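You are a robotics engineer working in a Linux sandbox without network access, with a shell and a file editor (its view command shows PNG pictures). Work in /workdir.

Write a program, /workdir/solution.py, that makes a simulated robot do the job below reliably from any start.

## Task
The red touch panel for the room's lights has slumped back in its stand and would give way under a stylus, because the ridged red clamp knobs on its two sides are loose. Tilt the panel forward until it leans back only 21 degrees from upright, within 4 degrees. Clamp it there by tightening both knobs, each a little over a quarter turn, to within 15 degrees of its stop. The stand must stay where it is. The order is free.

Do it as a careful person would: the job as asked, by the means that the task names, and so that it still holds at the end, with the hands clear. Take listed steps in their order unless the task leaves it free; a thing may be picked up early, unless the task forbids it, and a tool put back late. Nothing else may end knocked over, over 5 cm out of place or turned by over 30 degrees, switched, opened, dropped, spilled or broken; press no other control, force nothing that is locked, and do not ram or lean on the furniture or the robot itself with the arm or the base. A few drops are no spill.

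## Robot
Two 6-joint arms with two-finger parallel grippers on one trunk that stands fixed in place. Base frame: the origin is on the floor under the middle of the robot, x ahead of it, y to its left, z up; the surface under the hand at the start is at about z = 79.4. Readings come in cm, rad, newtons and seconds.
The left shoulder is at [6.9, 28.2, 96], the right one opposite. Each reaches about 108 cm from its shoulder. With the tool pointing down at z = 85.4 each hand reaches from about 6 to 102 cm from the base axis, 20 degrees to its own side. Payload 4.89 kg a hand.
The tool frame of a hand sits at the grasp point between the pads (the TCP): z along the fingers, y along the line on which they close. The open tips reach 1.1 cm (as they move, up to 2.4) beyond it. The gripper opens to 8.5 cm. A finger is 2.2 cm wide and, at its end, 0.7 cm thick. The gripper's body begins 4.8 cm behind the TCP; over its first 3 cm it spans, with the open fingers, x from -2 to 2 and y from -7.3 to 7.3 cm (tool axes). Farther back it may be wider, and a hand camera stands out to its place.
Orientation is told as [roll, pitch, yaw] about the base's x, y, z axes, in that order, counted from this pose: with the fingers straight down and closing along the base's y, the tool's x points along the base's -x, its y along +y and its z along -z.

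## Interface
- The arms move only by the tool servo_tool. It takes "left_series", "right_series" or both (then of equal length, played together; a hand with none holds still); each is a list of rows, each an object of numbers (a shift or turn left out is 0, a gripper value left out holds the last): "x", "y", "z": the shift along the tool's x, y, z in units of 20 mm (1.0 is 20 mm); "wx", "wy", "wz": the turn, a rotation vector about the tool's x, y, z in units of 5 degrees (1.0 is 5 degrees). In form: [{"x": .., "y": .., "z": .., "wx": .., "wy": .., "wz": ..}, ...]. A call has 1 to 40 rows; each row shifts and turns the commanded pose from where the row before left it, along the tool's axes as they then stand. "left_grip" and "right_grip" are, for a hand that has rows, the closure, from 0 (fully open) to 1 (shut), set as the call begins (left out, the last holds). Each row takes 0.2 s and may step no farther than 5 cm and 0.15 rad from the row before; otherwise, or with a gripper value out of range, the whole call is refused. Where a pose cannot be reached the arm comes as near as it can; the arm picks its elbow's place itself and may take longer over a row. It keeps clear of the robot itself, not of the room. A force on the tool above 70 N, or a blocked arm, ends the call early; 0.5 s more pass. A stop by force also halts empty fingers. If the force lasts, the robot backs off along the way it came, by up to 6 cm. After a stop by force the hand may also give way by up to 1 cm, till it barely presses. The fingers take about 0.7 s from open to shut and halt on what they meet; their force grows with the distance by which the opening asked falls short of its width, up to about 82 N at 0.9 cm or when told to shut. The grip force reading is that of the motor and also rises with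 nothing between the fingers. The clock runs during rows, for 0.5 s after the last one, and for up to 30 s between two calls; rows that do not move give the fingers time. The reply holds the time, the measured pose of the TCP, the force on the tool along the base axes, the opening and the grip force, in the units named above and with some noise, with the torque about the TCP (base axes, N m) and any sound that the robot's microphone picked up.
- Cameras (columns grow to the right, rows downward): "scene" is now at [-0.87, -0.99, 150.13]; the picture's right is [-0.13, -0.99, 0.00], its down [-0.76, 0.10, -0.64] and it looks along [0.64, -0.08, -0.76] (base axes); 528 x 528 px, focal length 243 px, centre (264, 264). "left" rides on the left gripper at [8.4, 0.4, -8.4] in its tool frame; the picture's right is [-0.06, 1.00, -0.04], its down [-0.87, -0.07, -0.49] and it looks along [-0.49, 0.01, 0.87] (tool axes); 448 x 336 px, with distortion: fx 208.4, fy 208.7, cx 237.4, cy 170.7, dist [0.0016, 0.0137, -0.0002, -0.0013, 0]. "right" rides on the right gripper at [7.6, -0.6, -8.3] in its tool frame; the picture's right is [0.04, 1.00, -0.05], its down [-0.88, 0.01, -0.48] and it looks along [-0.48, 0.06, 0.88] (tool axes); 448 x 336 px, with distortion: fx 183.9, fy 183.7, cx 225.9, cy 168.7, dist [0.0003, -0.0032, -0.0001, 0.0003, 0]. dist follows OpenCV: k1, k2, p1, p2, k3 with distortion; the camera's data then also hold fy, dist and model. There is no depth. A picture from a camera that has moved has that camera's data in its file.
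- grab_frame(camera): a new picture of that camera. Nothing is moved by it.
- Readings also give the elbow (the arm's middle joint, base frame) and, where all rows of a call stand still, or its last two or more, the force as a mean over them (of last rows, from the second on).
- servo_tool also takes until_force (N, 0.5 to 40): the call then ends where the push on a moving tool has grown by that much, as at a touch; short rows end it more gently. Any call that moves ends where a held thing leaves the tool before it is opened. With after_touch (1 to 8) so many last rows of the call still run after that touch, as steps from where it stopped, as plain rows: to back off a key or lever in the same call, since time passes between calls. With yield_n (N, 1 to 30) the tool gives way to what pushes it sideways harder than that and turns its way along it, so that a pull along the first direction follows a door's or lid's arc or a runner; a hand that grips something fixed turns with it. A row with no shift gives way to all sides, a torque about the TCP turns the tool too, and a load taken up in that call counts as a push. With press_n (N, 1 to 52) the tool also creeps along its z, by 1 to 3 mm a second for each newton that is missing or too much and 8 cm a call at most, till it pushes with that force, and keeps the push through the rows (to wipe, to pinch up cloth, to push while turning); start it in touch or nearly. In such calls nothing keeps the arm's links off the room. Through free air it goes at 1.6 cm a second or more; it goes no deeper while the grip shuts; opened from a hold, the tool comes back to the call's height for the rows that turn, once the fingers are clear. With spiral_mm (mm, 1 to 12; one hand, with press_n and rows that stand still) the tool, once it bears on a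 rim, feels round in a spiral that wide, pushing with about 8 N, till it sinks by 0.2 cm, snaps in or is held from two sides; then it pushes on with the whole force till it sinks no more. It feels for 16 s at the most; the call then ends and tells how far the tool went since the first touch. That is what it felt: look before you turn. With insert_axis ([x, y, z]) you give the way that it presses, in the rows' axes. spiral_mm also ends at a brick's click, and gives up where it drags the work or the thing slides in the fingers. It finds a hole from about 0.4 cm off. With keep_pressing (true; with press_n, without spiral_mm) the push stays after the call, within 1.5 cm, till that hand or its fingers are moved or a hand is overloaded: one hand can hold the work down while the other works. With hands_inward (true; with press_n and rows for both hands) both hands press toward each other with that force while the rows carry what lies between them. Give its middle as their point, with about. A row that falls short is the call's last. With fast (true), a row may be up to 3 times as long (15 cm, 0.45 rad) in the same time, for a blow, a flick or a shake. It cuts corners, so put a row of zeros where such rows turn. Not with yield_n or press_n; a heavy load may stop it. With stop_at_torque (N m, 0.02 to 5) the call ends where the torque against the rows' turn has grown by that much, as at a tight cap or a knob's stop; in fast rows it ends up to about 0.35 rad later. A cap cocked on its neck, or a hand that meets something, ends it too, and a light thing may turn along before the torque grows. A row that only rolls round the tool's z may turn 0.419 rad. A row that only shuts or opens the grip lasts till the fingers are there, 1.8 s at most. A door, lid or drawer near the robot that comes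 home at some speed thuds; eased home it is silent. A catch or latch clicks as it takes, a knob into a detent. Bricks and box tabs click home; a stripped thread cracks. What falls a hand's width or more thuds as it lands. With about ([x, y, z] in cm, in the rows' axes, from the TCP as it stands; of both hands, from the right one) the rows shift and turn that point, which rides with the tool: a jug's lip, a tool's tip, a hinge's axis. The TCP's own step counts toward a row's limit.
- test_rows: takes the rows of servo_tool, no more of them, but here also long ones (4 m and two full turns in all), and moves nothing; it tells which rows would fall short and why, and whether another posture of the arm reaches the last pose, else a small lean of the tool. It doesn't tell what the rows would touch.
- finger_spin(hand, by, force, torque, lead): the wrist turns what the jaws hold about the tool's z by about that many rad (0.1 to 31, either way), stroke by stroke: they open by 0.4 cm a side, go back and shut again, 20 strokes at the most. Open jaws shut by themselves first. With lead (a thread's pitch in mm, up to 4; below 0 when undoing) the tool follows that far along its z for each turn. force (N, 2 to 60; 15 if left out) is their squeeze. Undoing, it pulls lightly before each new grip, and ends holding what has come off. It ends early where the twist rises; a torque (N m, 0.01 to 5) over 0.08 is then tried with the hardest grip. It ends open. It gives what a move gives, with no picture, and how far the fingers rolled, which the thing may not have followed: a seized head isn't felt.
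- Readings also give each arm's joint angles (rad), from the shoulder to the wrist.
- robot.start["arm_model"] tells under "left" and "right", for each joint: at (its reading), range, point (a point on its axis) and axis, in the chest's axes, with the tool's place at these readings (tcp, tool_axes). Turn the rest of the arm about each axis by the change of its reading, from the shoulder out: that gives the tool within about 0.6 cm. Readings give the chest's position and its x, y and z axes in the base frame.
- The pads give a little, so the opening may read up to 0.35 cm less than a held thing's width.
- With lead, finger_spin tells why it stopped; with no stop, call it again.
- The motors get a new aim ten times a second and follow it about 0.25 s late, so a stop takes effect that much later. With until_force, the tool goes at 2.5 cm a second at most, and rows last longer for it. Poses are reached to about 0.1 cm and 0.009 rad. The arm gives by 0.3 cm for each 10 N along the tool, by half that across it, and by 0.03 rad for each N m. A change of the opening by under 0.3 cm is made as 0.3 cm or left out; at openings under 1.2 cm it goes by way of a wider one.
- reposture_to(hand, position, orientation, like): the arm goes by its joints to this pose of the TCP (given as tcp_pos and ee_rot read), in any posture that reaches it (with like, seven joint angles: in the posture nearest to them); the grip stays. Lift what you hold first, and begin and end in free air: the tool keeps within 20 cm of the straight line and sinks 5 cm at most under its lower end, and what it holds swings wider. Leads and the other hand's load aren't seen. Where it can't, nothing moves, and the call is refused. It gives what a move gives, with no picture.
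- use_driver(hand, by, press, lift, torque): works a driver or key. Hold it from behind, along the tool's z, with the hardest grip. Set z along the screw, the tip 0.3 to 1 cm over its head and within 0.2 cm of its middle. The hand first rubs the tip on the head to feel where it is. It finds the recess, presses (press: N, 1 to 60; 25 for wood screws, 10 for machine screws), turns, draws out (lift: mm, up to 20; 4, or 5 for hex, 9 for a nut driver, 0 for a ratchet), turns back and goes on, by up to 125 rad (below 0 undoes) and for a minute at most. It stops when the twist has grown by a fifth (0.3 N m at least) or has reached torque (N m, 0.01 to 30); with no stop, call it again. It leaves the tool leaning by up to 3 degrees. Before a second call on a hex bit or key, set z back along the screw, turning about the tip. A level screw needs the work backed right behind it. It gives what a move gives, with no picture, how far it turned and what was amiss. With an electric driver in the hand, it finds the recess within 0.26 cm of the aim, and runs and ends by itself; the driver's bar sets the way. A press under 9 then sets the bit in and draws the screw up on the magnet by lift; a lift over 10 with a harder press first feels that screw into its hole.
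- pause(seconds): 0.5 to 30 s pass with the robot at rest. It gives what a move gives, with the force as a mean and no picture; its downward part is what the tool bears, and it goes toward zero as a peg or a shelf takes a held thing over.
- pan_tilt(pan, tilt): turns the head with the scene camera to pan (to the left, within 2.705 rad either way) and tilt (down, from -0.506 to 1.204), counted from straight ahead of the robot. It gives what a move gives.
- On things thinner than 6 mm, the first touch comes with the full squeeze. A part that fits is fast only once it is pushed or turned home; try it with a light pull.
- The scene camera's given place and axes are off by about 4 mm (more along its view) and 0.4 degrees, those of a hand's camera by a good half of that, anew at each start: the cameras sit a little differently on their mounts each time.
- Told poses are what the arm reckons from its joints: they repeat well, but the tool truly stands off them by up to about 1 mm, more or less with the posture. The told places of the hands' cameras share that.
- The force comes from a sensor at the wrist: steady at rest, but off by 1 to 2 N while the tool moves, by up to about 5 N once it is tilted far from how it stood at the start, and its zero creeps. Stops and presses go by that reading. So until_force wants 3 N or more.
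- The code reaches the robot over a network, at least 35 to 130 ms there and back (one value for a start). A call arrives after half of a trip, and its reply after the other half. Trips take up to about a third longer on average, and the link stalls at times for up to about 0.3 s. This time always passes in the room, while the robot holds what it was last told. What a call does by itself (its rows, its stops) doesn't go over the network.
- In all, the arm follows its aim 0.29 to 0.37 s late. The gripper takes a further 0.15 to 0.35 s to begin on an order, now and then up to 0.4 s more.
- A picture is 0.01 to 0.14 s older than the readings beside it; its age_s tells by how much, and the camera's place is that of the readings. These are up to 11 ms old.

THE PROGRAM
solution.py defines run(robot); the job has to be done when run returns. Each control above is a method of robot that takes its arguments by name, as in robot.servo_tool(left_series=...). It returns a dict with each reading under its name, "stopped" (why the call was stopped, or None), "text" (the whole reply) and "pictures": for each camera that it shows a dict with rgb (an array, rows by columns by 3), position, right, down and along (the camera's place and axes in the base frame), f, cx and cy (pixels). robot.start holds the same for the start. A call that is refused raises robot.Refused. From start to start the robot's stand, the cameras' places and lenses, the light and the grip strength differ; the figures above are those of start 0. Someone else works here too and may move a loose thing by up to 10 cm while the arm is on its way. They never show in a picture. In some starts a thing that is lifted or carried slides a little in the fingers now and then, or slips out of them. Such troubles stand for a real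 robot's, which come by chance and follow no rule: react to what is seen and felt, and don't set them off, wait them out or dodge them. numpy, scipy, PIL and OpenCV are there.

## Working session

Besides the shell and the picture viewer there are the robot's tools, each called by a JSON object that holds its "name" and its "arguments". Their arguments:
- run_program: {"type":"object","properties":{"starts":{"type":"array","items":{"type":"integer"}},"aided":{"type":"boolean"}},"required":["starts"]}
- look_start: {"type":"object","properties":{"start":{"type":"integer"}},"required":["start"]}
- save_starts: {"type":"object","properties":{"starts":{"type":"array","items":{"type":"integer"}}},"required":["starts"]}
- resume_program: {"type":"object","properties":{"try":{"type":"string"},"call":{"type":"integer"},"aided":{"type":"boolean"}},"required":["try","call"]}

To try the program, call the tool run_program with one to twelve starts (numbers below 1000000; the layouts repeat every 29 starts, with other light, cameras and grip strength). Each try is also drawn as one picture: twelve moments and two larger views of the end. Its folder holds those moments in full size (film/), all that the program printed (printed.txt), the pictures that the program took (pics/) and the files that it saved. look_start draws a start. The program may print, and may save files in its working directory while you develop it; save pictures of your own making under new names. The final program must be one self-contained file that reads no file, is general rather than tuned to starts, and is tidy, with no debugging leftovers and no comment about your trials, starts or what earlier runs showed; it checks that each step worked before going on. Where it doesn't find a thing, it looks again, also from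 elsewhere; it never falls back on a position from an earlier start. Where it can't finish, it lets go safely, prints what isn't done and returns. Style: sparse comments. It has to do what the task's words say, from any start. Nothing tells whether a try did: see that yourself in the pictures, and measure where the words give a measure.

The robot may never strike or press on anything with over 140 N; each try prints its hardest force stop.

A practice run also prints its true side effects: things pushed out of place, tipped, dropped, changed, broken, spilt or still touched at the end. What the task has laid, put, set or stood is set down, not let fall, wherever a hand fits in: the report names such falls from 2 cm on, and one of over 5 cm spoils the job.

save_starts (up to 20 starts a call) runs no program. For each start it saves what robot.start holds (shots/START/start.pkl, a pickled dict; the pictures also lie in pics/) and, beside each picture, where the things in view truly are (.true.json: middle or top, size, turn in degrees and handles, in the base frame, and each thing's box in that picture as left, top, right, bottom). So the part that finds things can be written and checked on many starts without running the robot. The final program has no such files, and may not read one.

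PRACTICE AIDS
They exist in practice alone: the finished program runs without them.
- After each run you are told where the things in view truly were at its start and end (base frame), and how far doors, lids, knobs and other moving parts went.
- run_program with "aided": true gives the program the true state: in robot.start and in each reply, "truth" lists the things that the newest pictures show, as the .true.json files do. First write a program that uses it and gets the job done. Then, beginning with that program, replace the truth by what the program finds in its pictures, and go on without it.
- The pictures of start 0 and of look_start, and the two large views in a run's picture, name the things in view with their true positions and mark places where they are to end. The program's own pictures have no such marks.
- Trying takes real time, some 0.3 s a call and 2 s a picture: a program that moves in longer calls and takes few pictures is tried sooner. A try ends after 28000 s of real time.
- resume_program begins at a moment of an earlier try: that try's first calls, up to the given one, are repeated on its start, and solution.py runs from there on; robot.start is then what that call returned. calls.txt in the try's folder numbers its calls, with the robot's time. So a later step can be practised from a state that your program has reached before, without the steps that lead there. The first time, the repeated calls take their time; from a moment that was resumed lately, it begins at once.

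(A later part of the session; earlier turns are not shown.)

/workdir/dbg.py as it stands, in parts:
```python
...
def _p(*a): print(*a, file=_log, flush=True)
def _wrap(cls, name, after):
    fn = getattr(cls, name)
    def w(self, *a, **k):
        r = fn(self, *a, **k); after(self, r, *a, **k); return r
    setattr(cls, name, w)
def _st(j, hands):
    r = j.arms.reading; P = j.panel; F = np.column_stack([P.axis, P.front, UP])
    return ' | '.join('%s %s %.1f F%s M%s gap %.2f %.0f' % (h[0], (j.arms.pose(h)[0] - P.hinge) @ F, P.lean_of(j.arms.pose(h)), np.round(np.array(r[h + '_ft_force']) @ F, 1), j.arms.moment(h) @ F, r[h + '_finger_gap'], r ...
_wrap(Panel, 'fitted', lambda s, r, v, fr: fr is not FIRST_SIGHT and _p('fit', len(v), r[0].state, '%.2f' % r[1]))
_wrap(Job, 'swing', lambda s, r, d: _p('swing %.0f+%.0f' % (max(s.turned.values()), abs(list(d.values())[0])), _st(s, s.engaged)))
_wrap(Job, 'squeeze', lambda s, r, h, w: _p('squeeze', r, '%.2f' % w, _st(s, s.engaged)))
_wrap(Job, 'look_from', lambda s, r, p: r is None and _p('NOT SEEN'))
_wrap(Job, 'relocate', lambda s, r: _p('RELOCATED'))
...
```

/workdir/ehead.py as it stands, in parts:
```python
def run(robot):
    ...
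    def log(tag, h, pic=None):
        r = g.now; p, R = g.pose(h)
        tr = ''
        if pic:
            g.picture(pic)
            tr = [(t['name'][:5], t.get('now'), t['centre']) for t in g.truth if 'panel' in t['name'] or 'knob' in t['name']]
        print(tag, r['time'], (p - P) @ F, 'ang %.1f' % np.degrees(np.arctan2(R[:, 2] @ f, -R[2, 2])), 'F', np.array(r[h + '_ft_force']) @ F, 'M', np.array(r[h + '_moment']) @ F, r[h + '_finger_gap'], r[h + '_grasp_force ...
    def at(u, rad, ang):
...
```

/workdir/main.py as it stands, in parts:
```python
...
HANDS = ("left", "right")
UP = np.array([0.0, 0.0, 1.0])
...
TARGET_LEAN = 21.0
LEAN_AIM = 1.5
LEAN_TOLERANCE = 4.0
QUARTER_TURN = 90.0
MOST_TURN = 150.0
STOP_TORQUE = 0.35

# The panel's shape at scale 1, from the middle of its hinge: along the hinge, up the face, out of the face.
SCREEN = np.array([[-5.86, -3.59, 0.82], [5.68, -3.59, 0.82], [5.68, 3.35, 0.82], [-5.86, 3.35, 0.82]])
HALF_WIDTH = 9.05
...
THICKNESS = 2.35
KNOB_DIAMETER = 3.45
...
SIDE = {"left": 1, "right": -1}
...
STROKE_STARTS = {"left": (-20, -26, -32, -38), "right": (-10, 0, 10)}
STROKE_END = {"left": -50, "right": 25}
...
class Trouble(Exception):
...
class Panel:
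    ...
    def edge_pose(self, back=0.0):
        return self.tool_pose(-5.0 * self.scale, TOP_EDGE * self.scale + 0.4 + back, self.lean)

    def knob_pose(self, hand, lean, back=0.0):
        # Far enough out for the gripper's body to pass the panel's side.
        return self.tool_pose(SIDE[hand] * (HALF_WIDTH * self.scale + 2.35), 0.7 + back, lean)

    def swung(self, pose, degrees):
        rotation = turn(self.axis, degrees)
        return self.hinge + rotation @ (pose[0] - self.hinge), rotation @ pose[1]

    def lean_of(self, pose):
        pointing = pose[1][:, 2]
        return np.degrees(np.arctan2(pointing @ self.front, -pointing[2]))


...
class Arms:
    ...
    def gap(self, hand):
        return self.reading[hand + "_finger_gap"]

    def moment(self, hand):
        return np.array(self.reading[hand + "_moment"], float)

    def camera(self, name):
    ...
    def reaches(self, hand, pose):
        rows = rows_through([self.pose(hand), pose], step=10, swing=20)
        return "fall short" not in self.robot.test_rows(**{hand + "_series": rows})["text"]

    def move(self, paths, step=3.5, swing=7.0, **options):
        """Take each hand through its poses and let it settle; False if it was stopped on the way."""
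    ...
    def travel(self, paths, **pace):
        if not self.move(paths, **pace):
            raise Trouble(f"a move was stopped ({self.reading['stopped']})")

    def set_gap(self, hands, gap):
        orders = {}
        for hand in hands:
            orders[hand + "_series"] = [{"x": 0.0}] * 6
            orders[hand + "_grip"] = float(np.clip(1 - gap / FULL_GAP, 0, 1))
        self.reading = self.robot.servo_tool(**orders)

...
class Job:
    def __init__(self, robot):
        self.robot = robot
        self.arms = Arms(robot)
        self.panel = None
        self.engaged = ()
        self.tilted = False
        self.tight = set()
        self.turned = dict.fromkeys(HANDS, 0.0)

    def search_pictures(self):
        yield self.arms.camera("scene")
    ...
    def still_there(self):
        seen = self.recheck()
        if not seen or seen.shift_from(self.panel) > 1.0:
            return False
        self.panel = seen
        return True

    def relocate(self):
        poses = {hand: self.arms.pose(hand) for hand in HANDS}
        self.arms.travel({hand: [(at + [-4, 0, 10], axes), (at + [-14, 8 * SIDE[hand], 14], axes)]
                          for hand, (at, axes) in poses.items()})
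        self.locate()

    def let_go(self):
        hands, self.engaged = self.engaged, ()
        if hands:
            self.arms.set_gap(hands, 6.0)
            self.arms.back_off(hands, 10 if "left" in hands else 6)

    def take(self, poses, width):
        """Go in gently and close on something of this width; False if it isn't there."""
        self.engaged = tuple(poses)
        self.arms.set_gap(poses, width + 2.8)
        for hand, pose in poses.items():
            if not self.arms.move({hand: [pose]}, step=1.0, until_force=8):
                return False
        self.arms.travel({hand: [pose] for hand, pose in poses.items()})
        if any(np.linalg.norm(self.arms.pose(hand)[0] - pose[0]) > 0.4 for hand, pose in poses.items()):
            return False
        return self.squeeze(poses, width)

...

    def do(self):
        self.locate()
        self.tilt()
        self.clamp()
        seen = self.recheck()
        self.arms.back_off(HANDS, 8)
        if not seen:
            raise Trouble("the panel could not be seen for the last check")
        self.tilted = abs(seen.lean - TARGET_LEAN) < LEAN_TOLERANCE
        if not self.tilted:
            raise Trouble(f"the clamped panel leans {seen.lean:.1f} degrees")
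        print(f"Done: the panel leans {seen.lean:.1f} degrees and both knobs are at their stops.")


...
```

```bash
cd /workdir && cp main.py main_v1.py && python3 - <<'EOF'
s = open('main.py').read()
s = s.replace('''QUARTER_TURN = 90.0
MOST_TURN = 150.0
STOP_TORQUE = 0.35
''', '''QUARTER_TURN = 90.0
STOP_TORQUE = 0.5
# (turn of the hand up to which it applies, degrees a row, degrees a call): run the knob up, feel for its stop,
# and, if the pads slip before that is felt, work it on with brisk strokes.
PACES = ((88, 2.5, 35), (122, 0.5, 15), (150, 2.5, 35), (420, 6.5, 35))
''')
s = s.replace("HALF_WIDTH * self.scale + 2.35", "HALF_WIDTH * self.scale + 2.18")
s = s.replace('''    def moment(self, hand):
        return np.array(self.reading[hand + "_moment"], float)
''', '''    def mean_moments(self):
        readings = [self.robot.pause(seconds=0.5) for _ in range(4)]
        self.reading = readings[-1]
        return {hand: np.mean([reading[hand + "_moment"] for reading in readings], axis=0) for hand in HANDS}
''')
a = s.index("    def take(self, poses, width):")
b = s.index("    def do(self):")
s = s[:a] + '''    def enclose(self, poses, width):
        """Go in gently with the fingers open round something of this width; False if they meet anything."""
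        self.engaged = tuple(poses)
        self.arms.set_gap(poses, width + 2.8)
        for hand, pose in poses.items():
            if not self.arms.move({hand: [pose]}, step=1.0, until_force=8):
                return False
        self.arms.travel({hand: [pose] for hand, pose in poses.items()})
        return all(np.linalg.norm(self.arms.pose(hand)[0] - pose[0]) < 0.4 for hand, pose in poses.items())

    def squeeze(self, hands, width, gap):
        self.arms.set_gap(hands, gap)
        return all(abs(self.arms.gap(hand) - width) < 0.45 for hand in hands)

    def arcs(self, degrees, pace):
        """Paths that turn each hand about the hinge by its angle."""
        count = int(max(map(abs, degrees.values())) / pace) + 1
        return {hand: [self.panel.swung(self.arms.pose(hand), angle * (i + 1) / count) for i in range(count)]
                for hand, angle in degrees.items()}

    def tilt(self):
        for _ in range(5):
            self.arms.travel({"right": [self.panel.edge_pose(back=6)]})
            if not self.still_there():
                self.relocate()
                continue
            if abs(self.panel.lean - TARGET_LEAN) < LEAN_AIM:
                self.tilted = True
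                return
            width = THICKNESS * self.panel.scale
            if not (self.enclose({"right": self.panel.edge_pose()}, width) and self.squeeze(["right"], width, width - 0.6)):
                self.let_go()
                self.relocate()
                continue
            for _ in range(3):
                self.arms.travel(self.arcs({"right": TARGET_LEAN - self.panel.lean}, pace=2.5))
                if not self.still_there() or abs(self.panel.lean - TARGET_LEAN) < LEAN_AIM / 2:
                    break
            self.let_go()
        raise Trouble("the panel could not be brought to its lean")

    def stroke_start(self, hand):
        for lean in STROKE_STARTS[hand]:
            at, axes = self.panel.knob_pose(hand, lean)
            if self.arms.reaches(hand, (at + [1.0, 0, 0], axes)):
                return lean
        raise Trouble(f"the {hand} knob is out of reach")

    def enclose_knobs(self):
        for _ in range(3):
            starts = {hand: self.stroke_start(hand) for hand in HANDS}
            self.arms.travel({"right": [self.panel.knob_pose("right", starts["right"], back=12)]})
            if self.still_there():
                self.arms.travel({hand: [self.panel.knob_pose(hand, starts[hand], back=9)] for hand in HANDS})
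                poses = {hand: self.panel.knob_pose(hand, starts[hand]) for hand in HANDS}
                if self.enclose(poses, KNOB_DIAMETER * self.panel.scale):
                    return poses
                self.let_go()
            self.relocate()
        raise Trouble("the fingers do not get round the knobs")

    def resistances(self):
        return {hand: SIDE[hand] * moment @ self.panel.axis for hand, moment in self.arms.mean_moments().items()}

    def room(self, hand):
        return SIDE[hand] * (self.panel.lean_of(self.arms.pose(hand)) - STROKE_END[hand])

    def stroke(self, hands, slack):
        """Twist the knobs against each other, so that their torques on the stand cancel; gives the hands at a stop."""
        turning = set(hands)
        for _ in range(6):
            rooms = {hand: self.room(hand) for hand in turning}
            if min(rooms.values(), default=0) < 1.5:
                break
            turned = max(self.turned[hand] for hand in turning)
            until, pace, most = next((p for p in PACES if turned < p[0] - 1.5), PACES[-1])
            angle = min(*rooms.values(), most, max(until - turned, 1.5))
            self.arms.move(self.arcs({hand: -SIDE[hand] * angle for hand in turning}, pace), stop_at_torque=STOP_TORQUE)
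            resistance = self.resistances()
            for hand, room in rooms.items():
                self.turned[hand] += room - self.room(hand)
                if resistance[hand] - slack[hand] > STOP_TORQUE:
                    turning.remove(hand)
        return set(hands) - turning

    def clamp(self):
        poses = self.enclose_knobs()
        stopped_before = set()
        misses = 0
        for _ in range(30):
            loose = [hand for hand in HANDS if hand not in self.tight]
            if not loose or max(self.turned.values()) > PACES[-1][0] - 20:
                break
            width = KNOB_DIAMETER * self.panel.scale
            self.arms.set_gap(loose, width + 1.8)
            self.arms.travel({hand: [poses[hand]] for hand in loose}, swing=4.0)
            slack = self.resistances()
            if self.squeeze(HANDS, width, gap=0):
                stopped = self.stroke(loose, slack)
                # A stop that comes early counts only once a fresh grip has met it again.
                self.tight |= {hand for hand in stopped if self.turned[hand] > QUARTER_TURN or hand in stopped_before}
                stopped_before = stopped
                continue
            misses += 1
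            if misses > 2:
                raise Trouble("the knobs could not be gripped")
            self.let_go()
            poses = self.enclose_knobs()
        self.arms.travel(self.arcs({hand: SIDE[hand] * 0.7 for hand in HANDS}, pace=0.5))
        self.let_go()

''' + s[b:]
s = s.replace('''        print(f"Done: the panel leans {seen.lean:.1f} degrees and both knobs are at their stops.")
''', '''        print(f"The panel leans {seen.lean:.1f} degrees.")
        for hand in HANDS:
            if hand in self.tight:
                print(f"The {hand} knob is at its stop.")
            else:
                print(f"The {hand} knob is as tight as the pads can turn it; not confirmed: its stop was not felt.")
''')
open('main.py', 'w').write(s)
d = open('dbg.py').read()
d = d.replace("j.arms.moment(h) @ F", "np.array(r[h + '_moment']) @ F")
a = d.index("_wrap(Job, 'swing'"); b = d.index("_wrap(Job, 'look_from'")
d = d[:a] + '''_wrap(Job, 'resistances', lambda s, r: _p('res %.0f' % max(s.turned.values()), ' | '.join('%.1f R %.2f F%s' % (s.panel.lean_of(s.arms.pose(h)), r[h], np.round(np.array(s.arms.reading[h + '_mean force']) @ np.column_stack([s.panel.axis, s.panel.front, UP])).astype(int)) for h in HANDS)))
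_wrap(Job, 'squeeze', lambda s, r, h, w, gap: _p('squeeze', r, '%.2f' % w, [(s.arms.gap(x), s.arms.reading[x + '_grasp_force']) for x in h]))
_wrap(Job, 'enclose', lambda s, r, *a: r or _p('ENCLOSE FAILED'))
_wrap(Job, 'clamp', lambda s, r: _p('TURNED', {h: round(v) for h, v in s.turned.items()}, s.tight))
''' + d[b:]
open('dbg.py', 'w').write(d)
EOF
cat main.py dbg.py > solution.py; python3 -c "import solution"; rm -f log.txt
```

```text
(no output)
```

{"name": "run_program", "arguments": {"starts": [0,1,14]}}

```text
start 0: the program ran to its end; ended at 433 s after 323 calls; force stops 0; side effects: none; picture: runs/012_start0/film.png
truly, at the start (base frame, cm): touch panel middle [76.9, -2.2, 87.1], turned to 45.0 degrees (shut 21.0, open 50.0); left clamp knob middle [86.4, 2.8, 87.2], turned to 100.0 degrees (shut 0.0, open 120.0); right clamp knob middle [67.6, -7.3, 87.2], turned to 100.0 degrees (shut 0.0, open 120.0); lid middle [92.2, 32.1, 101.8], turned -95.0 degrees; computer mouse middle [79.7, 35.7, 81.5], turned -89.0 degrees; stylus middle [71.2, 23.7, 79.7], turned -105.0 degrees; water bottle middle [92.2, 32.1, 90.8], turned -95.0 degrees; sponge middle [67.4, -39.4, 81.2]; tin lid middle [94.9, 13.3, 87.6], turned -32.0 degrees; panel stand middle [77.0, -2.2, 83.9], turned -152.0 degrees; tea tin middle [94.9, 13.3, 83.7], turned -32.0 degrees
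truly, at the end (base frame, cm): touch panel middle [76.6, -2.2, 87.1], turned to 20.8 degrees (shut 21.0, open 50.0); left clamp knob middle [85.9, 3.0, 87.2], turned to 0.0 degrees (shut 0.0, open 120.0); right clamp knob middle [67.4, -7.6, 87.2], turned to 0.0 degrees (shut 0.0, open 120.0); stylus middle [71.2, 23.7, 79.7], turned -105.0 degrees; panel stand middle [76.6, -2.2, 83.9], turned -150.0 degrees; tin lid middle [94.9, 13.3, 87.6], turned -32.0 degrees; tea tin middle [94.9, 13.3, 83.7], turned -32.0 degrees; computer mouse middle [79.7, 35.7, 81.5], turned -89.0 degrees; water bottle middle [92.2, 32.1, 90.8], turned -95.0 degrees; battery power button middle [102.3, -7.3, 95.5], slid to -0.0 (shut 0.0, open 0.2); test button middle [102.2, -9.2, 95.5], slid to -0.0 (shut 0.0, open 0.2); sponge middle [67.4, -39.4, 81.2]
truly, parts that move: touch panel turns from 21 (shut) to 50 (open) degrees: 45 at the start, 20.8 to 45.3 on the way, 20.8 at the end; left clamp knob turns from 0 (shut) to 120 (open) degrees: 100 at the start, 0 to 100.5 on the way, 0 at the end; right clamp knob turns from 0 (shut) to 120 (open) degrees: 100 at the start, 0 to 100 on the way, 0 at the end; mute button slides from 0 (shut) to 2 (open) mm: -0 at the start, -0 to -0 on the way, -0 at the end; battery power button slides from 0 (shut) to 2 (open) mm: -0 at the start, -0 to -0 on the way, -0 at the end; test button slides from 0 (shut) to 2 (open) mm: -0 at the start, -0 to -0 on the way, -0 at the end
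The panel leans 20.4 degrees.
The left knob is at its stop.
The right knob is at its stop.

start 1: the program ran to its end; ended at 401 s after 238 calls; force stops 0; side effects: none; picture: runs/012_start1/film.png
truly, at the start (base frame, cm): touch panel middle [79.0, 12.0, 80.1], turned to 45.0 degrees (shut 21.0, open 50.0); left clamp knob middle [86.8, 17.9, 80.1], turned to 100.0 degrees (shut 0.0, open 120.0); right clamp knob middle [71.3, 5.9, 80.1], turned to 100.0 degrees (shut 0.0, open 120.0); sponge middle [76.0, -24.9, 74.6]; stylus middle [68.6, 33.3, 73.3], turned -80.0 degrees; lid middle [87.7, 45.3, 93.5], turned -85.0 degrees; computer mouse middle [75.9, 46.7, 74.8], turned -79.0 degrees; water bottle middle [87.7, 45.3, 83.4], turned -85.0 degrees
truly, at the end (base frame, cm): touch panel middle [79.1, 12.1, 80.0], turned to 21.8 degrees (shut 21.0, open 50.0); left clamp knob middle [87.0, 17.9, 80.1], turned to 8.8 degrees (shut 0.0, open 120.0); right clamp knob middle [71.4, 6.1, 80.1], turned to 3.7 degrees (shut 0.0, open 120.0); stylus middle [68.6, 33.3, 73.3], turned -80.0 degrees; panel stand middle [79.1, 12.0, 77.1], turned -143.0 degrees; tin lid middle [93.0, 28.7, 80.5], turned -22.0 degrees; tea tin middle [93.0, 28.7, 76.9], turned -22.0 degrees; water bottle middle [87.7, 45.3, 83.4], turned -85.0 degrees; computer mouse middle [75.9, 46.7, 74.8], turned -79.0 degrees; test button middle [102.9, 9.5, 87.8], slid to -0.0 (shut 0.0, open 0.1); battery power button middle [102.7, 11.3, 87.8], slid to -0.0 (shut 0.0, open 0.1); mute button middle [102.6, 13.0, 87.8], slid to -0.0 (shut 0.0, open 0.1); sticker middle [102.7, 11.3, 81.4], turned -85.0 degrees; sponge middle [76.0, -24.9, 74.6]
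truly, parts that move: touch panel turns from 21 (shut) to 50 (open) degrees: 45 at the start, 21.7 to 45.3 on the way, 21.8 at the end; left clamp knob turns from 0 (shut) to 120 (open) degrees: 100 at the start, 8.8 to 100 on the way, 8.8 at the end; right clamp knob turns from 0 (shut) to 120 (open) degrees: 100 at the start, 3.7 to 100 on the way, 3.7 at the end; battery power button slides from 0 (shut) to 1 (open) mm: -0 at the start, -0 to -0 on the way, -0 at the end; mute button slides from 0 (shut) to 1 (open) mm: -0 at the start, -0 to -0 on the way, -0 at the end; test button slides from 0 (shut) to 1 (open) mm: -0 at the start, -0 to -0 on the way, -0 at the end; far dimmer dial turns from -120 (shut) to 120 (open) degrees: 0 at the start, 0 to 0 on the way, 0 at the end
The panel leans 21.6 degrees.
The left knob is as tight as the pads can turn it; not confirmed: its stop was not felt.
The right knob is as tight as the pads can turn it; not confirmed: its stop was not felt.

start 14: the program ran to its end; ended at 507 s after 348 calls; force stops 0; side effects: none; picture: runs/012_start14/film.png
truly, at the start (base frame, cm): touch panel middle [74.4, 0.2, 78.4], turned to 45.0 degrees (shut 21.0, open 50.0); right clamp knob middle [66.2, -4.8, 78.4], turned to 100.0 degrees (shut 0.0, open 120.0); sponge middle [58.1, -32.8, 73.0]; lid middle [87.0, 31.5, 91.5], turned -92.0 degrees; stylus middle [67.4, 22.6, 71.7], turned -115.0 degrees; computer mouse middle [75.6, 34.3, 73.3], turned -86.0 degrees; water bottle middle [87.0, 31.5, 81.6], turned -92.0 degrees; panel stand middle [74.4, 0.1, 75.5], turned -150.0 degrees
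truly, at the end (base frame, cm): touch panel middle [74.4, 0.1, 78.3], turned to 21.4 degrees (shut 21.0, open 50.0); left clamp knob middle [82.5, 5.3, 78.4], turned to 0.1 degrees (shut 0.0, open 120.0); right clamp knob middle [66.4, -5.3, 78.4], turned to 0.9 degrees (shut 0.0, open 120.0); stylus middle [67.4, 22.6, 71.7], turned -115.0 degrees; panel stand middle [74.4, 0.0, 75.5], turned -147.0 degrees; tin lid middle [90.1, 14.7, 78.8], turned -30.0 degrees; tea tin middle [90.1, 14.7, 75.2], turned -30.0 degrees; water bottle middle [87.0, 31.5, 81.6], turned -92.0 degrees; computer mouse middle [75.6, 34.3, 73.3], turned -86.0 degrees; sticker middle [97.4, -3.5, 79.6], turned -92.0 degrees; sponge middle [58.1, -32.8, 73.0]
truly, parts that move: touch panel turns from 21 (shut) to 50 (open) degrees: 45 at the start, 21.3 to 45.5 on the way, 21.4 at the end; right clamp knob turns from 0 (shut) to 120 (open) degrees: 100 at the start, -0 to 100.1 on the way, 0.9 at the end; left clamp knob turns from 0 (shut) to 120 (open) degrees: 100 at the start, -0 to 100.1 on the way, 0.1 at the end; mute button slides from 0 (shut) to 1 (open) mm: -0 at the start, -0 to -0 on the way, -0 at the end; battery power button slides from 0 (shut) to 1 (open) mm: -0 at the start, -0 to -0 on the way, -0 at the end; test button slides from 0 (shut) to 1 (open) mm: -0 at the start, -0 to -0 on the way, -0 at the end
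The panel leans 20.9 degrees.
The left knob is as tight as the pads can turn it; not confirmed: its stop was not felt.
The right knob is at its stop.
```

```bash
cd /workdir && cat > lg.sh <<'EOF'
for d in "$@"; do echo "== $d"; grep -v '^fit 1' $d/log.txt | sed -E 's/  */ /g; s/\[ /[/g' | cut -c1-130; done
EOF
sh lg.sh runs/012_start0; sh lg.sh runs/012_start14 | head -70
```

```text
== runs/012_start0
fit 6 [76.95 -2.21 87.14 28.57 44.49 0.99 -0.04 0.15 -0.36 0.04 -0.09 -0.24 0.47] 0.23
squeeze True 2.33 [(2.3, 45.7)]
res 0 -19.9 R 0.16 F[-1 -1 1] | -9.9 R 0.03 F[0 0 0]
squeeze True 3.42 [(3.51, 81.7), (3.47, 82.0)]
res 0 -49.8 R 0.60 F[-3 -3 4] | 20.0 R -0.05 F[0 1 0]
res 30 -20.2 R 0.10 F[-1 -1 1] | -10.0 R -0.02 F[0 0 0]
squeeze True 3.42 [(3.47, 81.9), (3.43, 78.4)]
res 30 -50.0 R 0.44 F[-4 -2 4] | 19.7 R -0.00 F[1 1 0]
res 60 -19.9 R 0.16 F[-1 -1 1] | -9.9 R -0.01 F[0 0 1]
squeeze True 3.42 [(3.47, 81.6), (3.47, 81.7)]
STOPPED stopped in row 13 (left hand): the torque grew by the amount asked; the commanded pose is now the measured one
res 60 -45.8 R 0.34 F[-2 -1 3] | 16.1 R -0.11 F[-1 0 0]
res 86 -48.0 R 0.49 F[-2 -2 3] | 18.3 R 0.01 F[-1 0 0]
res 88 -49.9 R 0.50 F[-3 -2 3] | 20.2 R -0.10 F[-1 0 0]
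res 90 -20.1 R 0.15 F[-1 -1 1] | -9.9 R -0.09 F[0 0 1]
squeeze True 3.42 [(3.51, 79.5), (3.47, 78.8)]
STOPPED stopped in row 29 (right hand): the torque grew by the amount asked; the commanded pose is now the measured one
res 90 -32.4 R 0.20 F[-2 -1 2] | 2.3 R -0.20 F[-1 0 0]
STOPPED stopped in row 4 (left hand): the torque grew by the amount asked; the commanded pose is now the measured one
res 102 -32.6 R 0.26 F[-2 -1 2] | 2.8 R -0.21 F[-1 0 1]
STOPPED stopped in row 4 (left hand): the torque grew by the amount asked; the commanded pose is now the measured one
res 102 -32.7 R 0.22 F[-2 -1 2] | 3.0 R -0.20 F[0 0 1]
STOPPED stopped in row 4 (left hand): the torque grew by the amount asked; the commanded pose is now the measured one
res 103 -32.8 R 0.34 F[-2 -1 2] | 3.2 R -0.16 F[0 0 0]
STOPPED stopped in row 4 (left hand): the torque grew by the amount asked; the commanded pose is now the measured one
res 103 -33.0 R 0.30 F[-2 -1 2] | 3.5 R -0.09 F[0 0 1]
STOPPED stopped in row 4 (left hand): the torque grew by the amount asked; the commanded pose is now the measured one
res 103 -33.4 R 0.37 F[-2 -1 2] | 4.0 R -0.07 F[0 0 1]
res 104 -19.9 R 0.15 F[-1 -1 1] | -10.2 R -0.04 F[0 0 0]
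squeeze True 3.42 [(3.43, 81.9), (3.47, 79.1)]
STOPPED stopped in row 4 (right hand): the torque grew by the amount asked; the commanded pose is now the measured one
res 104 -20.2 R 0.13 F[-1 -1 1] | -10.3 R 0.08 F[0 0 1]
STOPPED stopped in row 4 (right hand): the torque grew by the amount asked; the commanded pose is now the measured one
res 104 -20.5 R 0.12 F[-1 -1 1] | -10.3 R 0.04 F[0 0 1]
STOPPED stopped in row 4 (right hand): the torque grew by the amount asked; the commanded pose is now the measured one
res 104 -20.8 R -0.03 F[-1 0 1] | -10.3 R -0.07 F[0 0 1]
STOPPED stopped in row 8 (left hand): the torque grew by the amount asked; the commanded pose is now the measured one
res 104 -23.1 R 0.11 F[-1 -1 1] | -8.5 R -0.00 F[0 0 1]
STOPPED stopped in row 5 (right hand): the torque grew by the amount asked; the commanded pose is now the measured one
res 106 -23.5 R 0.16 F[-1 -1 1] | -8.3 R -0.07 F[1 0 1]
STOPPED stopped in row 4 (right hand): the torque grew by the amount asked; the commanded pose is now the measured one
res 106 -23.6 R 0.22 F[-1 -1 1] | -8.4 R 0.03 F[0 0 1]
res 107 -20.0 R 0.15 F[-1 -1 1] | -9.6 R -0.03 F[0 0 1]
squeeze True 3.42 [(3.43, 82.1), (3.47, 81.9)]
STOPPED stopped in row 4 (right hand): the torque grew by the amount asked; the commanded pose is now the measured one
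res 107 -20.6 R 0.07 F[-1 -1 1] | -9.8 R 0.06 F[0 0 1]
STOPPED stopped in row 4 (right hand): the torque grew by the amount asked; the commanded pose is now the measured one
res 107 -21.0 R 0.12 F[-1 -1 1] | -9.9 R 0.12 F[0 0 1]
STOPPED stopped in row 4 (right hand): the torque grew by the amount asked; the commanded pose is now the measured one
res 108 -21.3 R 0.00 F[-1 0 1] | -9.9 R -0.05 F[0 0 1]
STOPPED stopped in row 3 (right hand): the torque grew by the amount asked; the commanded pose is now the measured one
res 108 -21.6 R 0.08 F[-1 -1 1] | -10.0 R -0.01 F[0 0 1]
STOPPED stopped in row 8 (right hand): the torque grew by the amount asked; the commanded pose is now the measured one
res 108 -23.7 R 0.16 F[-1 -1 1] | -8.3 R 0.06 F[0 0 1]
STOPPED stopped in row 4 (right hand): the torque grew by the amount asked; the commanded pose is now the measured one
res 110 -23.8 R 0.11 F[-1 0 1] | -8.5 R 0.07 F[0 0 1]
res 110 -20.0 R 0.15 F[-1 -1 1] | -9.6 R -0.06 F[0 0 1]
squeeze True 3.42 [(3.43, 78.6), (3.47, 81.6)]
STOPPED stopped in row 5 (right hand): the torque grew by the amount asked; the commanded pose is now the measured one
res 110 -20.6 R -0.04 F[-1 0 1] | -9.9 R -0.07 F[0 0 1]
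STOPPED stopped in row 4 (right hand): the torque grew by the amount asked; the commanded pose is now the measured one
res 111 -21.0 R -0.02 F[-1 0 1] | -9.8 R -0.07 F[0 0 1]
STOPPED stopped in row 4 (right hand): the torque grew by the amount asked; the commanded pose is now the measured one
res 111 -21.3 R 0.04 F[-1 0 1] | -10.0 R -0.04 F[0 0 1]
STOPPED stopped in row 4 (right hand): the torque grew by the amount asked; the commanded pose is now the measured one
res 112 -21.6 R 0.17 F[-1 -1 1] | -10.0 R 0.06 F[0 0 1]
STOPPED stopped in row 4 (right hand): the torque grew by the amount asked; the commanded pose is now the measured one
res 112 -21.9 R 0.11 F[-1 -1 1] | -10.1 R -0.00 F[0 0 1]
STOPPED stopped in row 9 (right hand): the torque grew by the amount asked; the commanded pose is now the measured one
res 112 -24.6 R -0.07 F[-1 0 1] | -7.9 R -0.14 F[0 0 1]
res 115 -19.9 R 0.05 F[-1 0 1] | -10.0 R -0.12 F[-1 0 1]
squeeze True 3.42 [(3.43, 81.4), (3.47, 81.8)]
STOPPED stopped in row 5 (right hand): the torque grew by the amount asked; the commanded pose is now the measured one
res 115 -20.4 R -0.00 F[-1 0 1] | -10.2 R -0.09 F[0 0 1]
STOPPED stopped in row 6 (right hand): the torque grew by the amount asked; the commanded pose is now the measured one
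res 115 -21.5 R 0.20 F[-1 -1 2] | -9.3 R -0.03 F[0 0 1]
STOPPED stopped in row 4 (right hand): the torque grew by the amount asked; the commanded pose is now the measured one
res 116 -21.8 R 0.04 F[-1 0 1] | -9.4 R 0.01 F[0 0 1]
STOPPED stopped in row 4 (right hand): the torque grew by the amount asked; the commanded pose is now the measured one
res 117 -21.9 R 0.12 F[-1 0 1] | -9.5 R 0.07 F[0 0 1]
STOPPED stopped in row 4 (right hand): the torque grew by the amount asked; the commanded pose is now the measured one
res 117 -22.1 R 0.09 F[-1 -1 0] | -9.6 R 0.04 F[0 0 1]
STOPPED stopped in row 5 (right hand): the torque grew by the amount asked; the commanded pose is now the measured one
res 117 -22.3 R 0.01 F[-1 0 1] | -9.6 R -0.09 F[0 0 1]
res 117 -20.0 R 0.05 F[-1 0 1] | -10.0 R -0.09 F[-1 -1 1]
squeeze True 3.42 [(3.43, 81.7), (3.47, 82.0)]
STOPPED stopped in row 4 (right hand): the torque grew by the amount asked; the commanded pose is now the measured one
res 117 -20.4 R -0.05 F[-1 0 1] | -9.9 R -0.14 F[0 -1 1]
STOPPED stopped in row 7 (right hand): the torque grew by the amount asked; the commanded pose is now the measured one
res 118 -22.6 R 0.10 F[-1 0 1] | -8.4 R 0.04 F[0 0 1]
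STOPPED stopped in row 4 (right hand): the torque grew by the amount asked; the commanded pose is now the measured one
res 120 -22.9 R 0.05 F[-1 0 1] | -8.6 R 0.01 F[0 0 1]
STOPPED stopped in row 4 (right hand): the torque grew by the amount asked; the commanded pose is now the measured one
res 120 -23.0 R 0.29 F[-1 -1 1] | -8.7 R 0.20 F[0 0 1]
STOPPED stopped in row 5 (right hand): the torque grew by the amount asked; the commanded pose is now the measured one
res 120 -23.2 R 0.15 F[-1 -1 1] | -8.8 R 0.03 F[0 0 1]
res 120 -23.7 R 0.61 F[-1 -2 2] | -8.5 R 0.60 F[-1 0 1]
TURNED {'left': 121, 'right': 111} {'right', 'left'}
== runs/012_start14
fit 6 [74.48 0.08 78.46 30.5 44.58 0.89 0.24 0.04 -0.17 -0.23 0.1 -0.21 0.39] 0.25
squeeze True 2.10 [(2.11, 25.7)]
res 0 -19.8 R 0.10 F[0 -1 0] | -9.8 R 0.01 F[1 0 1]
squeeze True 3.09 [(3.15, 37.5), (3.11, 37.7)]
res 0 -49.8 R 0.19 F[1 0 2] | 20.1 R -0.05 F[0 0 0]
res 30 -20.3 R 0.07 F[1 0 1] | -9.7 R 0.04 F[1 0 0]
squeeze True 3.09 [(3.11, 37.9), (3.11, 38.1)]
res 30 -50.0 R 0.17 F[2 0 1] | 20.0 R 0.03 F[-2 1 0]
res 60 -19.9 R 0.13 F[1 -1 0] | -10.1 R 0.09 F[1 1 1]
squeeze True 3.09 [(3.11, 37.6), (3.15, 37.9)]
res 60 -48.1 R 0.13 F[0 -1 1] | 18.1 R -0.04 F[-1 0 0]
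res 88 -49.9 R 0.13 F[0 0 1] | 20.0 R -0.08 F[0 0 0]
res 90 -20.3 R 0.14 F[0 -1 0] | -9.9 R 0.02 F[1 0 0]
squeeze True 3.09 [(3.15, 38.3), (3.11, 37.5)]
res 90 -34.9 R 0.27 F[0 -2 4] | 4.5 R 0.35 F[1 0 0]
STOPPED stopped in row 2 (right hand): the torque grew by the amount asked; the commanded pose is now the measured one
res 104 -35.0 R 0.01 F[-1 0 1] | 4.8 R -0.12 F[0 0 0]
res 104 -49.4 R 0.54 F[-2 -2 1] | 19.1 R 0.18 F[3 1 0]
res 119 -19.9 R 0.19 F[0 -1 0] | -9.8 R 0.01 F[1 0 0]
squeeze True 3.09 [(3.11, 38.2), (3.11, 37.2)]
STOPPED stopped in row 4 (right hand): the torque grew by the amount asked; the commanded pose is now the measured one
res 119 -20.2 R -0.07 F[0 0 0] | -9.7 R -0.09 F[0 1 1]
res 119 -22.1 R 0.38 F[0 -1 0] | -7.5 R 0.57 F[0 2 0]
res 121 -50.7 R 0.48 F[1 0 0] | -7.1 R 0.28 F[1 0 0]
res 150 -20.0 R 0.20 F[0 -1 0] | -7.1 R 0.02 F[1 0 1]
squeeze True 3.09 [(3.11, 37.7), (3.11, 37.4)]
STOPPED stopped in row 3 (left hand): the torque grew by the amount asked; the commanded pose is now the measured one
res 150 -32.8 R 0.10 F[0 -1 0] | -7.8 R 0.01 F[1 1 0]
res 162 -49.2 R 0.54 F[0 -2 1] | -8.2 R 0.28 F[1 1 2]
res 179 -20.1 R 0.15 F[1 -1 0] | -7.7 R -0.10 F[1 0 0]
squeeze True 3.09 [(3.11, 37.2), (3.11, 37.9)]
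res 179 -49.6 R 0.51 F[1 -2 0] | -8.1 R 0.21 F[1 1 3]
res 208 -19.9 R 0.05 F[0 0 0] | -7.7 R -0.03 F[0 0 0]
squeeze True 3.09 [(3.11, 38.1), (3.11, 38.0)]
STOPPED stopped in row 4 (left hand): the torque grew by the amount asked; the commanded pose is now the measured one
res 208 -35.6 R -0.10 F[1 0 0] | -8.6 R -0.11 F[1 0 -2]
STOPPED stopped in row 3 (left hand): the torque grew by the amount asked; the commanded pose is now the measured one
res 224 -38.9 R -0.09 F[0 -1 0] | -9.0 R -0.06 F[1 1 -2]
res 228 -49.3 R 0.46 F[0 -2 2] | -9.3 R 0.28 F[1 1 1]
res 238 -20.1 R 0.02 F[0 0 0] | -8.9 R -0.05 F[0 0 -1]
squeeze True 3.09 [(3.11, 38.1), (3.11, 37.7)]
STOPPED stopped in row 3 (left hand): the torque grew by the amount asked; the commanded pose is now the measured one
res 238 -30.2 R -0.08 F[-1 -1 0] | -9.7 R -0.19 F[3 0 -1]
STOPPED stopped in row 3 (left hand): the torque grew by the amount asked; the commanded pose is now the measured one
res 248 -34.8 R -0.01 F[0 -1 0] | -10.3 R -0.03 F[1 1 -2]
res 253 -49.1 R 0.47 F[1 -1 0] | -10.5 R 0.18 F[1 2 1]
res 267 -20.4 R 0.04 F[0 0 0] | -10.2 R -0.10 F[1 0 -1]
squeeze True 3.09 [(3.11, 37.8), (3.11, 37.6)]
STOPPED stopped in row 3 (left hand): the torque grew by the amount asked; the commanded pose is now the measured one
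res 267 -31.3 R -0.10 F[0 -1 0] | -10.9 R -0.23 F[1 0 -1]
STOPPED stopped in row 3 (left hand): the torque grew by the amount asked; the commanded pose is now the measured one
res 278 -35.0 R 0.05 F[-1 -1 0] | -11.5 R 0.00 F[2 1 -1]
STOPPED stopped in row 3 (left hand): the torque grew by the amount asked; the commanded pose is now the measured one
res 282 -43.2 R -0.02 F[1 0 1] | -12.1 R -0.20 F[1 -1 -2]
STOPPED stopped in row 3 (left hand): the torque grew by the amount asked; the commanded pose is now the measured one
res 290 -47.1 R 0.08 F[1 0 0] | -12.8 R 0.07 F[1 1 -2]
res 294 -49.6 R 0.17 F[2 0 1] | -12.8 R -0.02 F[1 0 0]
res 296 -19.8 R 0.12 F[0 -1 0] | -12.6 R -0.09 F[1 0 -1]
squeeze True 3.09 [(3.15, 37.8), (3.11, 37.9)]
STOPPED stopped in row 6 (left hand): the torque grew by the amount asked; the commanded pose is now the measured one
res 296 -42.7 R 0.07 F[1 -1 1] | -13.3 R -0.05 F[1 1 -1]
STOPPED stopped in row 4 (left hand): the torque grew by the amount asked; the commanded pose is now the measured one
res 319 -47.2 R 0.03 F[1 0 0] | -13.9 R -0.06 F[1 0 -1]
res 324 -49.7 R 0.49 F[1 0 1] | -13.9 R 0.20 F[1 0 0]
res 326 -20.2 R 0.07 F[0 -1 -1] | -13.8 R -0.09 F[1 0 0]
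squeeze True 3.09 [(3.11, 37.9), (3.15, 37.4)]
STOPPED stopped in row 3 (left hand): the torque grew by the amount asked; the commanded pose is now the measured one
res 326 -22.6 R -0.01 F[-1 -1 0] | -14.4 R -0.16 F[2 1 -1]
STOPPED stopped in row 3 (left hand): the torque grew by the amount asked; the commanded pose is now the measured one
```

```bash
cd /workdir && python3 - <<'EOF'
s = open('main.py').read()
s = s.replace('''STOP_TORQUE = 0.5
''', '''STOP_TORQUE = 0.45
GUARD_TORQUE = 1.1
''')
s = s.replace("PACES = ((88, 2.5, 35), (122, 0.5, 15), (150, 2.5, 35), (420, 6.5, 35))",
              "PACES = ((90, 2.5, 35), (111, 1.0, 1.5), (150, 2.5, 10), (420, 6.5, 35))")
s = s.replace("readings = [self.robot.pause(seconds=0.5) for _ in range(4)]\n        self.reading = readings[-1]\n",
              "readings = [self.reading] + [self.robot.pause(seconds=0.5) for _ in range(3)]\n")
a = s.index("    def resistances(self):")
b = s.index("    def do(self):")
s = s[:a] + '''    def room(self, hand):
        return SIDE[hand] * (self.panel.lean_of(self.arms.pose(hand)) - STROKE_END[hand])

    def resistances(self):
        return {hand: SIDE[hand] * moment @ self.panel.axis + self.drift[hand] * self.room(hand)
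                for hand, moment in self.arms.mean_moments().items()}

    def measure_drift(self):
        """The torque readings drift as the wrists lean: one stroke with open fingers tells by how much."""
        angle = min(map(self.room, HANDS))
        before = self.resistances()
        self.arms.travel(self.arcs({hand: -SIDE[hand] * angle for hand in HANDS}, pace=2.5))
        for hand, after in self.resistances().items():
            self.drift[hand] += (after - before[hand]) / angle

    def stroke(self, hands, slack):
        """Twist the knobs against each other, so that their torques on the stand cancel; gives the hands at a stop."""
        turning = set(hands)
        while turning and min(map(self.room, turning)) > 1.5:
            rooms = {hand: self.room(hand) for hand in turning}
            turned = max(self.turned[hand] for hand in turning)
            until, pace, most = next((p for p in PACES if turned < p[0] - 1.5), PACES[-1])
            angle = min(*rooms.values(), most, max(until - turned, 1.5))
            paths = self.arcs({hand: -SIDE[hand] * angle for hand in turning}, pace)
            moved = self.arms.move(paths, stop_at_torque=GUARD_TORQUE)
            resistance = self.resistances()
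            for hand, room in rooms.items():
                self.turned[hand] += room - self.room(hand)
                if resistance[hand] - slack[hand] > STOP_TORQUE or not moved and hand in self.arms.reading["stopped"]:
                    turning.remove(hand)
            if not moved:
                break
        return set(hands) - turning

    def clamp(self):
        poses = self.enclose_knobs()
        self.measure_drift()
        stopped_before = set()
        misses = 0
        for _ in range(30):
            loose = [hand for hand in HANDS if hand not in self.tight]
            if not loose or max(self.turned.values()) > PACES[-1][0] - 20:
                break
            width = KNOB_DIAMETER * self.panel.scale
            self.arms.set_gap(loose, width + 1.8)
            self.arms.travel({hand: [poses[hand]] for hand in loose}, swing=4.0)
            slack = self.resistances()
            if self.squeeze(HANDS, width, gap=0):
                stopped = self.stroke(loose, slack)
                # A stop that comes early counts only once a fresh grip has met it again.
                self.tight |= {hand for hand in stopped if self.turned[hand] > QUARTER_TURN or hand in stopped_before}
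                stopped_before = stopped
                continue
            misses += 1
            if misses > 2:
                raise Trouble("the knobs could not be gripped")
            self.let_go()
            poses = self.enclose_knobs()
        self.arms.travel(self.arcs({hand: SIDE[hand] * 0.7 for hand in HANDS}, pace=0.5))
        self.let_go()

''' + s[b:]
s = s.replace('''        self.turned = dict.fromkeys(HANDS, 0.0)
''', '''        self.turned = dict.fromkeys(HANDS, 0.0)
        self.drift = dict.fromkeys(HANDS, 0.0)
''')
open('main.py', 'w').write(s)
d = open('dbg.py').read()
a = d.index("_wrap(Job, 'resistances'"); b = d.index("_wrap(Job, 'squeeze'")
d = d[:a] + '''_wrap(Job, 'resistances', lambda s, r: print('%.0f:%.2f/%.2f' % (max(s.turned.values()), r['left'], r['right']), end=' ', file=_log))
_wrap(Job, 'measure_drift', lambda s, r: _p('drift', [round(30 * v, 2) for v in s.drift.values()]))
''' + d[b:]
open('dbg.py', 'w').write(d)
EOF
sed -i 's/cut -c1-130/cut -c1-420/' lg.sh
cat main.py dbg.py > solution.py; python3 -c "import solution"; rm -f log.txt
```

```text
(no output)
```

{"name": "run_program", "arguments": {"starts": [0,14,3,4]}}

```text
start 0: the program ran to its end; ended at 198 s after 138 calls; force stops 0; side effects: none; picture: runs/013_start0/film.png
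truly, at the start (base frame, cm): touch panel middle [76.9, -2.2, 87.1], turned to 45.0 degrees (shut 21.0, open 50.0); left clamp knob middle [86.4, 2.8, 87.2], turned to 100.0 degrees (shut 0.0, open 120.0); right clamp knob middle [67.6, -7.3, 87.2], turned to 100.0 degrees (shut 0.0, open 120.0); lid middle [92.2, 32.1, 101.8], turned -95.0 degrees; computer mouse middle [79.7, 35.7, 81.5], turned -89.0 degrees; stylus middle [71.2, 23.7, 79.7], turned -105.0 degrees; water bottle middle [92.2, 32.1, 90.8], turned -95.0 degrees; sponge middle [67.4, -39.4, 81.2]; tin lid middle [94.9, 13.3, 87.6], turned -32.0 degrees; panel stand middle [77.0, -2.2, 83.9], turned -152.0 degrees; tea tin middle [94.9, 13.3, 83.7], turned -32.0 degrees
truly, at the end (base frame, cm): touch panel middle [76.9, -2.2, 87.1], turned to 21.1 degrees (shut 21.0, open 50.0); left clamp knob middle [86.3, 2.8, 87.2], turned to 0.0 degrees (shut 0.0, open 120.0); right clamp knob middle [67.6, -7.4, 87.2], turned to 0.0 degrees (shut 0.0, open 120.0); stylus middle [71.2, 23.7, 79.7], turned -105.0 degrees; panel stand middle [76.9, -2.2, 83.9], turned -151.0 degrees; tin lid middle [94.9, 13.3, 87.6], turned -32.0 degrees; tea tin middle [94.9, 13.3, 83.7], turned -32.0 degrees; water bottle middle [92.2, 32.1, 90.8], turned -95.0 degrees; computer mouse middle [79.7, 35.7, 81.5], turned -89.0 degrees; test button middle [102.2, -9.2, 95.5], slid to -0.0 (shut 0.0, open 0.2); battery power button middle [102.3, -7.3, 95.5], slid to -0.0 (shut 0.0, open 0.2); sponge middle [67.4, -39.4, 81.2]
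truly, parts that move: touch panel turns from 21 (shut) to 50 (open) degrees: 45 at the start, 21.1 to 45.6 on the way, 21.1 at the end; left clamp knob turns from 0 (shut) to 120 (open) degrees: 100 at the start, -0 to 101 on the way, 0 at the end; right clamp knob turns from 0 (shut) to 120 (open) degrees: 100 at the start, -0 to 100 on the way, 0 at the end; mute button slides from 0 (shut) to 2 (open) mm: -0 at the start, -0 to -0 on the way, -0 at the end; battery power button slides from 0 (shut) to 2 (open) mm: -0 at the start, -0 to -0 on the way, -0 at the end; test button slides from 0 (shut) to 2 (open) mm: -0 at the start, -0 to -0 on the way, -0 at the end
The panel leans 21.0 degrees.
The left knob is at its stop.
The right knob is at its stop.

start 14: the program ran to its end; ended at 209 s after 142 calls; force stops 0; side effects: none; picture: runs/013_start14/film.png
truly, at the start (base frame, cm): touch panel middle [74.4, 0.2, 78.4], turned to 45.0 degrees (shut 21.0, open 50.0); right clamp knob middle [66.2, -4.8, 78.4], turned to 100.0 degrees (shut 0.0, open 120.0); sponge middle [58.1, -32.8, 73.0]; lid middle [87.0, 31.5, 91.5], turned -92.0 degrees; stylus middle [67.4, 22.6, 71.7], turned -115.0 degrees; computer mouse middle [75.6, 34.3, 73.3], turned -86.0 degrees; water bottle middle [87.0, 31.5, 81.6], turned -92.0 degrees; panel stand middle [74.4, 0.1, 75.5], turned -150.0 degrees
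truly, at the end (base frame, cm): touch panel middle [74.4, 0.0, 78.3], turned to 21.3 degrees (shut 21.0, open 50.0); left clamp knob middle [82.7, 4.9, 78.4], turned to 0.1 degrees (shut 0.0, open 120.0); right clamp knob middle [66.2, -5.0, 78.4], turned to 0.0 degrees (shut 0.0, open 120.0); stylus middle [67.4, 22.6, 71.7], turned -115.0 degrees; panel stand middle [74.4, 0.0, 75.5], turned -149.0 degrees; lid middle [87.0, 31.5, 91.5], turned -92.0 degrees; tin lid middle [90.1, 14.7, 78.8], turned -30.0 degrees; tea tin middle [90.1, 14.7, 75.2], turned -30.0 degrees; computer mouse middle [75.6, 34.3, 73.3], turned -86.0 degrees; water bottle middle [87.0, 31.5, 81.6], turned -92.0 degrees; test button middle [97.3, -5.3, 85.9], slid to -0.0 (shut 0.0, open 0.1); sticker middle [97.4, -3.5, 79.6], turned -92.0 degrees; sponge middle [58.1, -32.8, 73.0]
truly, parts that move: touch panel turns from 21 (shut) to 50 (open) degrees: 45 at the start, 21.3 to 45.3 on the way, 21.3 at the end; right clamp knob turns from 0 (shut) to 120 (open) degrees: 100 at the start, -0 to 100.1 on the way, 0 at the end; left clamp knob turns from 0 (shut) to 120 (open) degrees: 100 at the start, 0 to 100.7 on the way, 0.1 at the end; mute button slides from 0 (shut) to 1 (open) mm: -0 at the start, -0 to -0 on the way, -0 at the end; battery power button slides from 0 (shut) to 1 (open) mm: -0 at the start, -0 to -0 on the way, -0 at the end; test button slides from 0 (shut) to 1 (open) mm: -0 at the start, -0 to -0 on the way, -0 at the end
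The panel leans 20.7 degrees.
The left knob is at its stop.
The right knob is at its stop.

start 3: the program ran to its end; ended at 205 s after 134 calls; force stops 0; side effects: none; picture: runs/013_start3/film.png
truly, at the start (base frame, cm): touch panel middle [78.5, 8.8, 86.0], turned to 45.0 degrees (shut 21.0, open 50.0); left clamp knob middle [87.1, 14.8, 86.0], turned to 100.0 degrees (shut 0.0, open 120.0); right clamp knob middle [70.2, 2.6, 86.0], turned to 100.0 degrees (shut 0.0, open 120.0); stylus middle [67.3, 34.0, 78.8], turned -129.0 degrees; sponge middle [73.9, -24.1, 80.2]; lid middle [88.9, 43.9, 100.3], turned -87.0 degrees; computer mouse middle [76.3, 45.8, 80.3], turned -81.0 degrees
truly, at the end (base frame, cm): touch panel middle [78.5, 8.8, 85.9], turned to 21.4 degrees (shut 21.0, open 50.0); left clamp knob middle [87.0, 14.7, 86.0], turned to 0.0 degrees (shut 0.0, open 120.0); right clamp knob middle [70.1, 2.6, 86.0], turned to 0.0 degrees (shut 0.0, open 120.0); stylus middle [67.3, 34.0, 78.8], turned -129.0 degrees; panel stand middle [78.5, 8.7, 82.8], turned -145.0 degrees; tin lid middle [93.9, 26.1, 87.1], turned -24.0 degrees; tea tin middle [93.9, 26.1, 82.9], turned -24.0 degrees; water bottle middle [88.9, 43.9, 89.5], turned -87.0 degrees; computer mouse middle [76.3, 45.8, 80.3], turned -81.0 degrees; sponge middle [73.9, -24.1, 80.2]
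truly, parts that move: touch panel turns from 21 (shut) to 50 (open) degrees: 45 at the start, 21.4 to 45.9 on the way, 21.4 at the end; left clamp knob turns from 0 (shut) to 120 (open) degrees: 100 at the start, -0 to 100.2 on the way, 0 at the end; right clamp knob turns from 0 (shut) to 120 (open) degrees: 100 at the start, -0 to 100 on the way, 0 at the end; battery power button slides from 0 (shut) to 2 (open) mm: -0 at the start, -0 to -0 on the way, -0 at the end
The panel leans 21.0 degrees.
The left knob is at its stop.
The right knob is at its stop.

start 4: the program ran to its end; ended at 198 s after 134 calls; force stops 0; side effects: none; picture: runs/013_start4/film.png
truly, at the start (base frame, cm): touch panel middle [78.1, 7.2, 79.0], turned to 45.0 degrees (shut 21.0, open 50.0); right clamp knob middle [70.2, 1.7, 79.1], turned to 100.0 degrees (shut 0.0, open 120.0); stylus middle [68.2, 30.4, 72.4], turned -90.0 degrees; lid middle [88.8, 39.1, 92.2], turned -89.0 degrees; computer mouse middle [77.3, 41.3, 73.9], turned -83.0 degrees; water bottle middle [88.8, 39.1, 82.3], turned -89.0 degrees; tin lid middle [92.8, 22.6, 79.3], turned -26.0 degrees; panel stand middle [78.2, 7.1, 76.1], turned -146.0 degrees; sponge middle [73.3, -22.8, 73.7]; tea tin middle [92.8, 22.6, 75.8], turned -26.0 degrees
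truly, at the end (base frame, cm): touch panel middle [78.3, 6.9, 79.0], turned to 21.3 degrees (shut 21.0, open 50.0); left clamp knob middle [86.4, 12.2, 79.1], turned to 0.0 degrees (shut 0.0, open 120.0); right clamp knob middle [70.5, 1.5, 79.1], turned to 0.0 degrees (shut 0.0, open 120.0); stylus middle [68.2, 30.4, 72.4], turned -90.0 degrees; panel stand middle [78.4, 6.9, 76.1], turned -146.0 degrees; lid middle [88.8, 39.1, 92.2], turned -89.0 degrees; tin lid middle [92.8, 22.6, 79.3], turned -26.0 degrees; tea tin middle [92.8, 22.6, 75.8], turned -26.0 degrees; water bottle middle [88.8, 39.1, 82.3], turned -89.0 degrees; computer mouse middle [77.3, 41.3, 73.9], turned -83.0 degrees; battery power button middle [101.3, 4.9, 86.6], slid to -0.0 (shut 0.0, open 0.1); sponge middle [73.3, -22.8, 73.7]
truly, parts that move: touch panel turns from 21 (shut) to 50 (open) degrees: 45 at the start, 21.3 to 45.6 on the way, 21.3 at the end; right clamp knob turns from 0 (shut) to 120 (open) degrees: 100 at the start, -0 to 100.2 on the way, 0 at the end; battery power button slides from 0 (shut) to 1 (open) mm: -0 at the start, -0 to -0 on the way, -0 at the end; left clamp knob turns from 0 (shut) to 120 (open) degrees: 100 at the start, -0 to 100.4 on the way, 0 at the end; mute button slides from 0 (shut) to 1 (open) mm: -0 at the start, -0 to -0 on the way, -0 at the end
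The panel leans 20.8 degrees.
The left knob is at its stop.
The right knob is at its stop.
```

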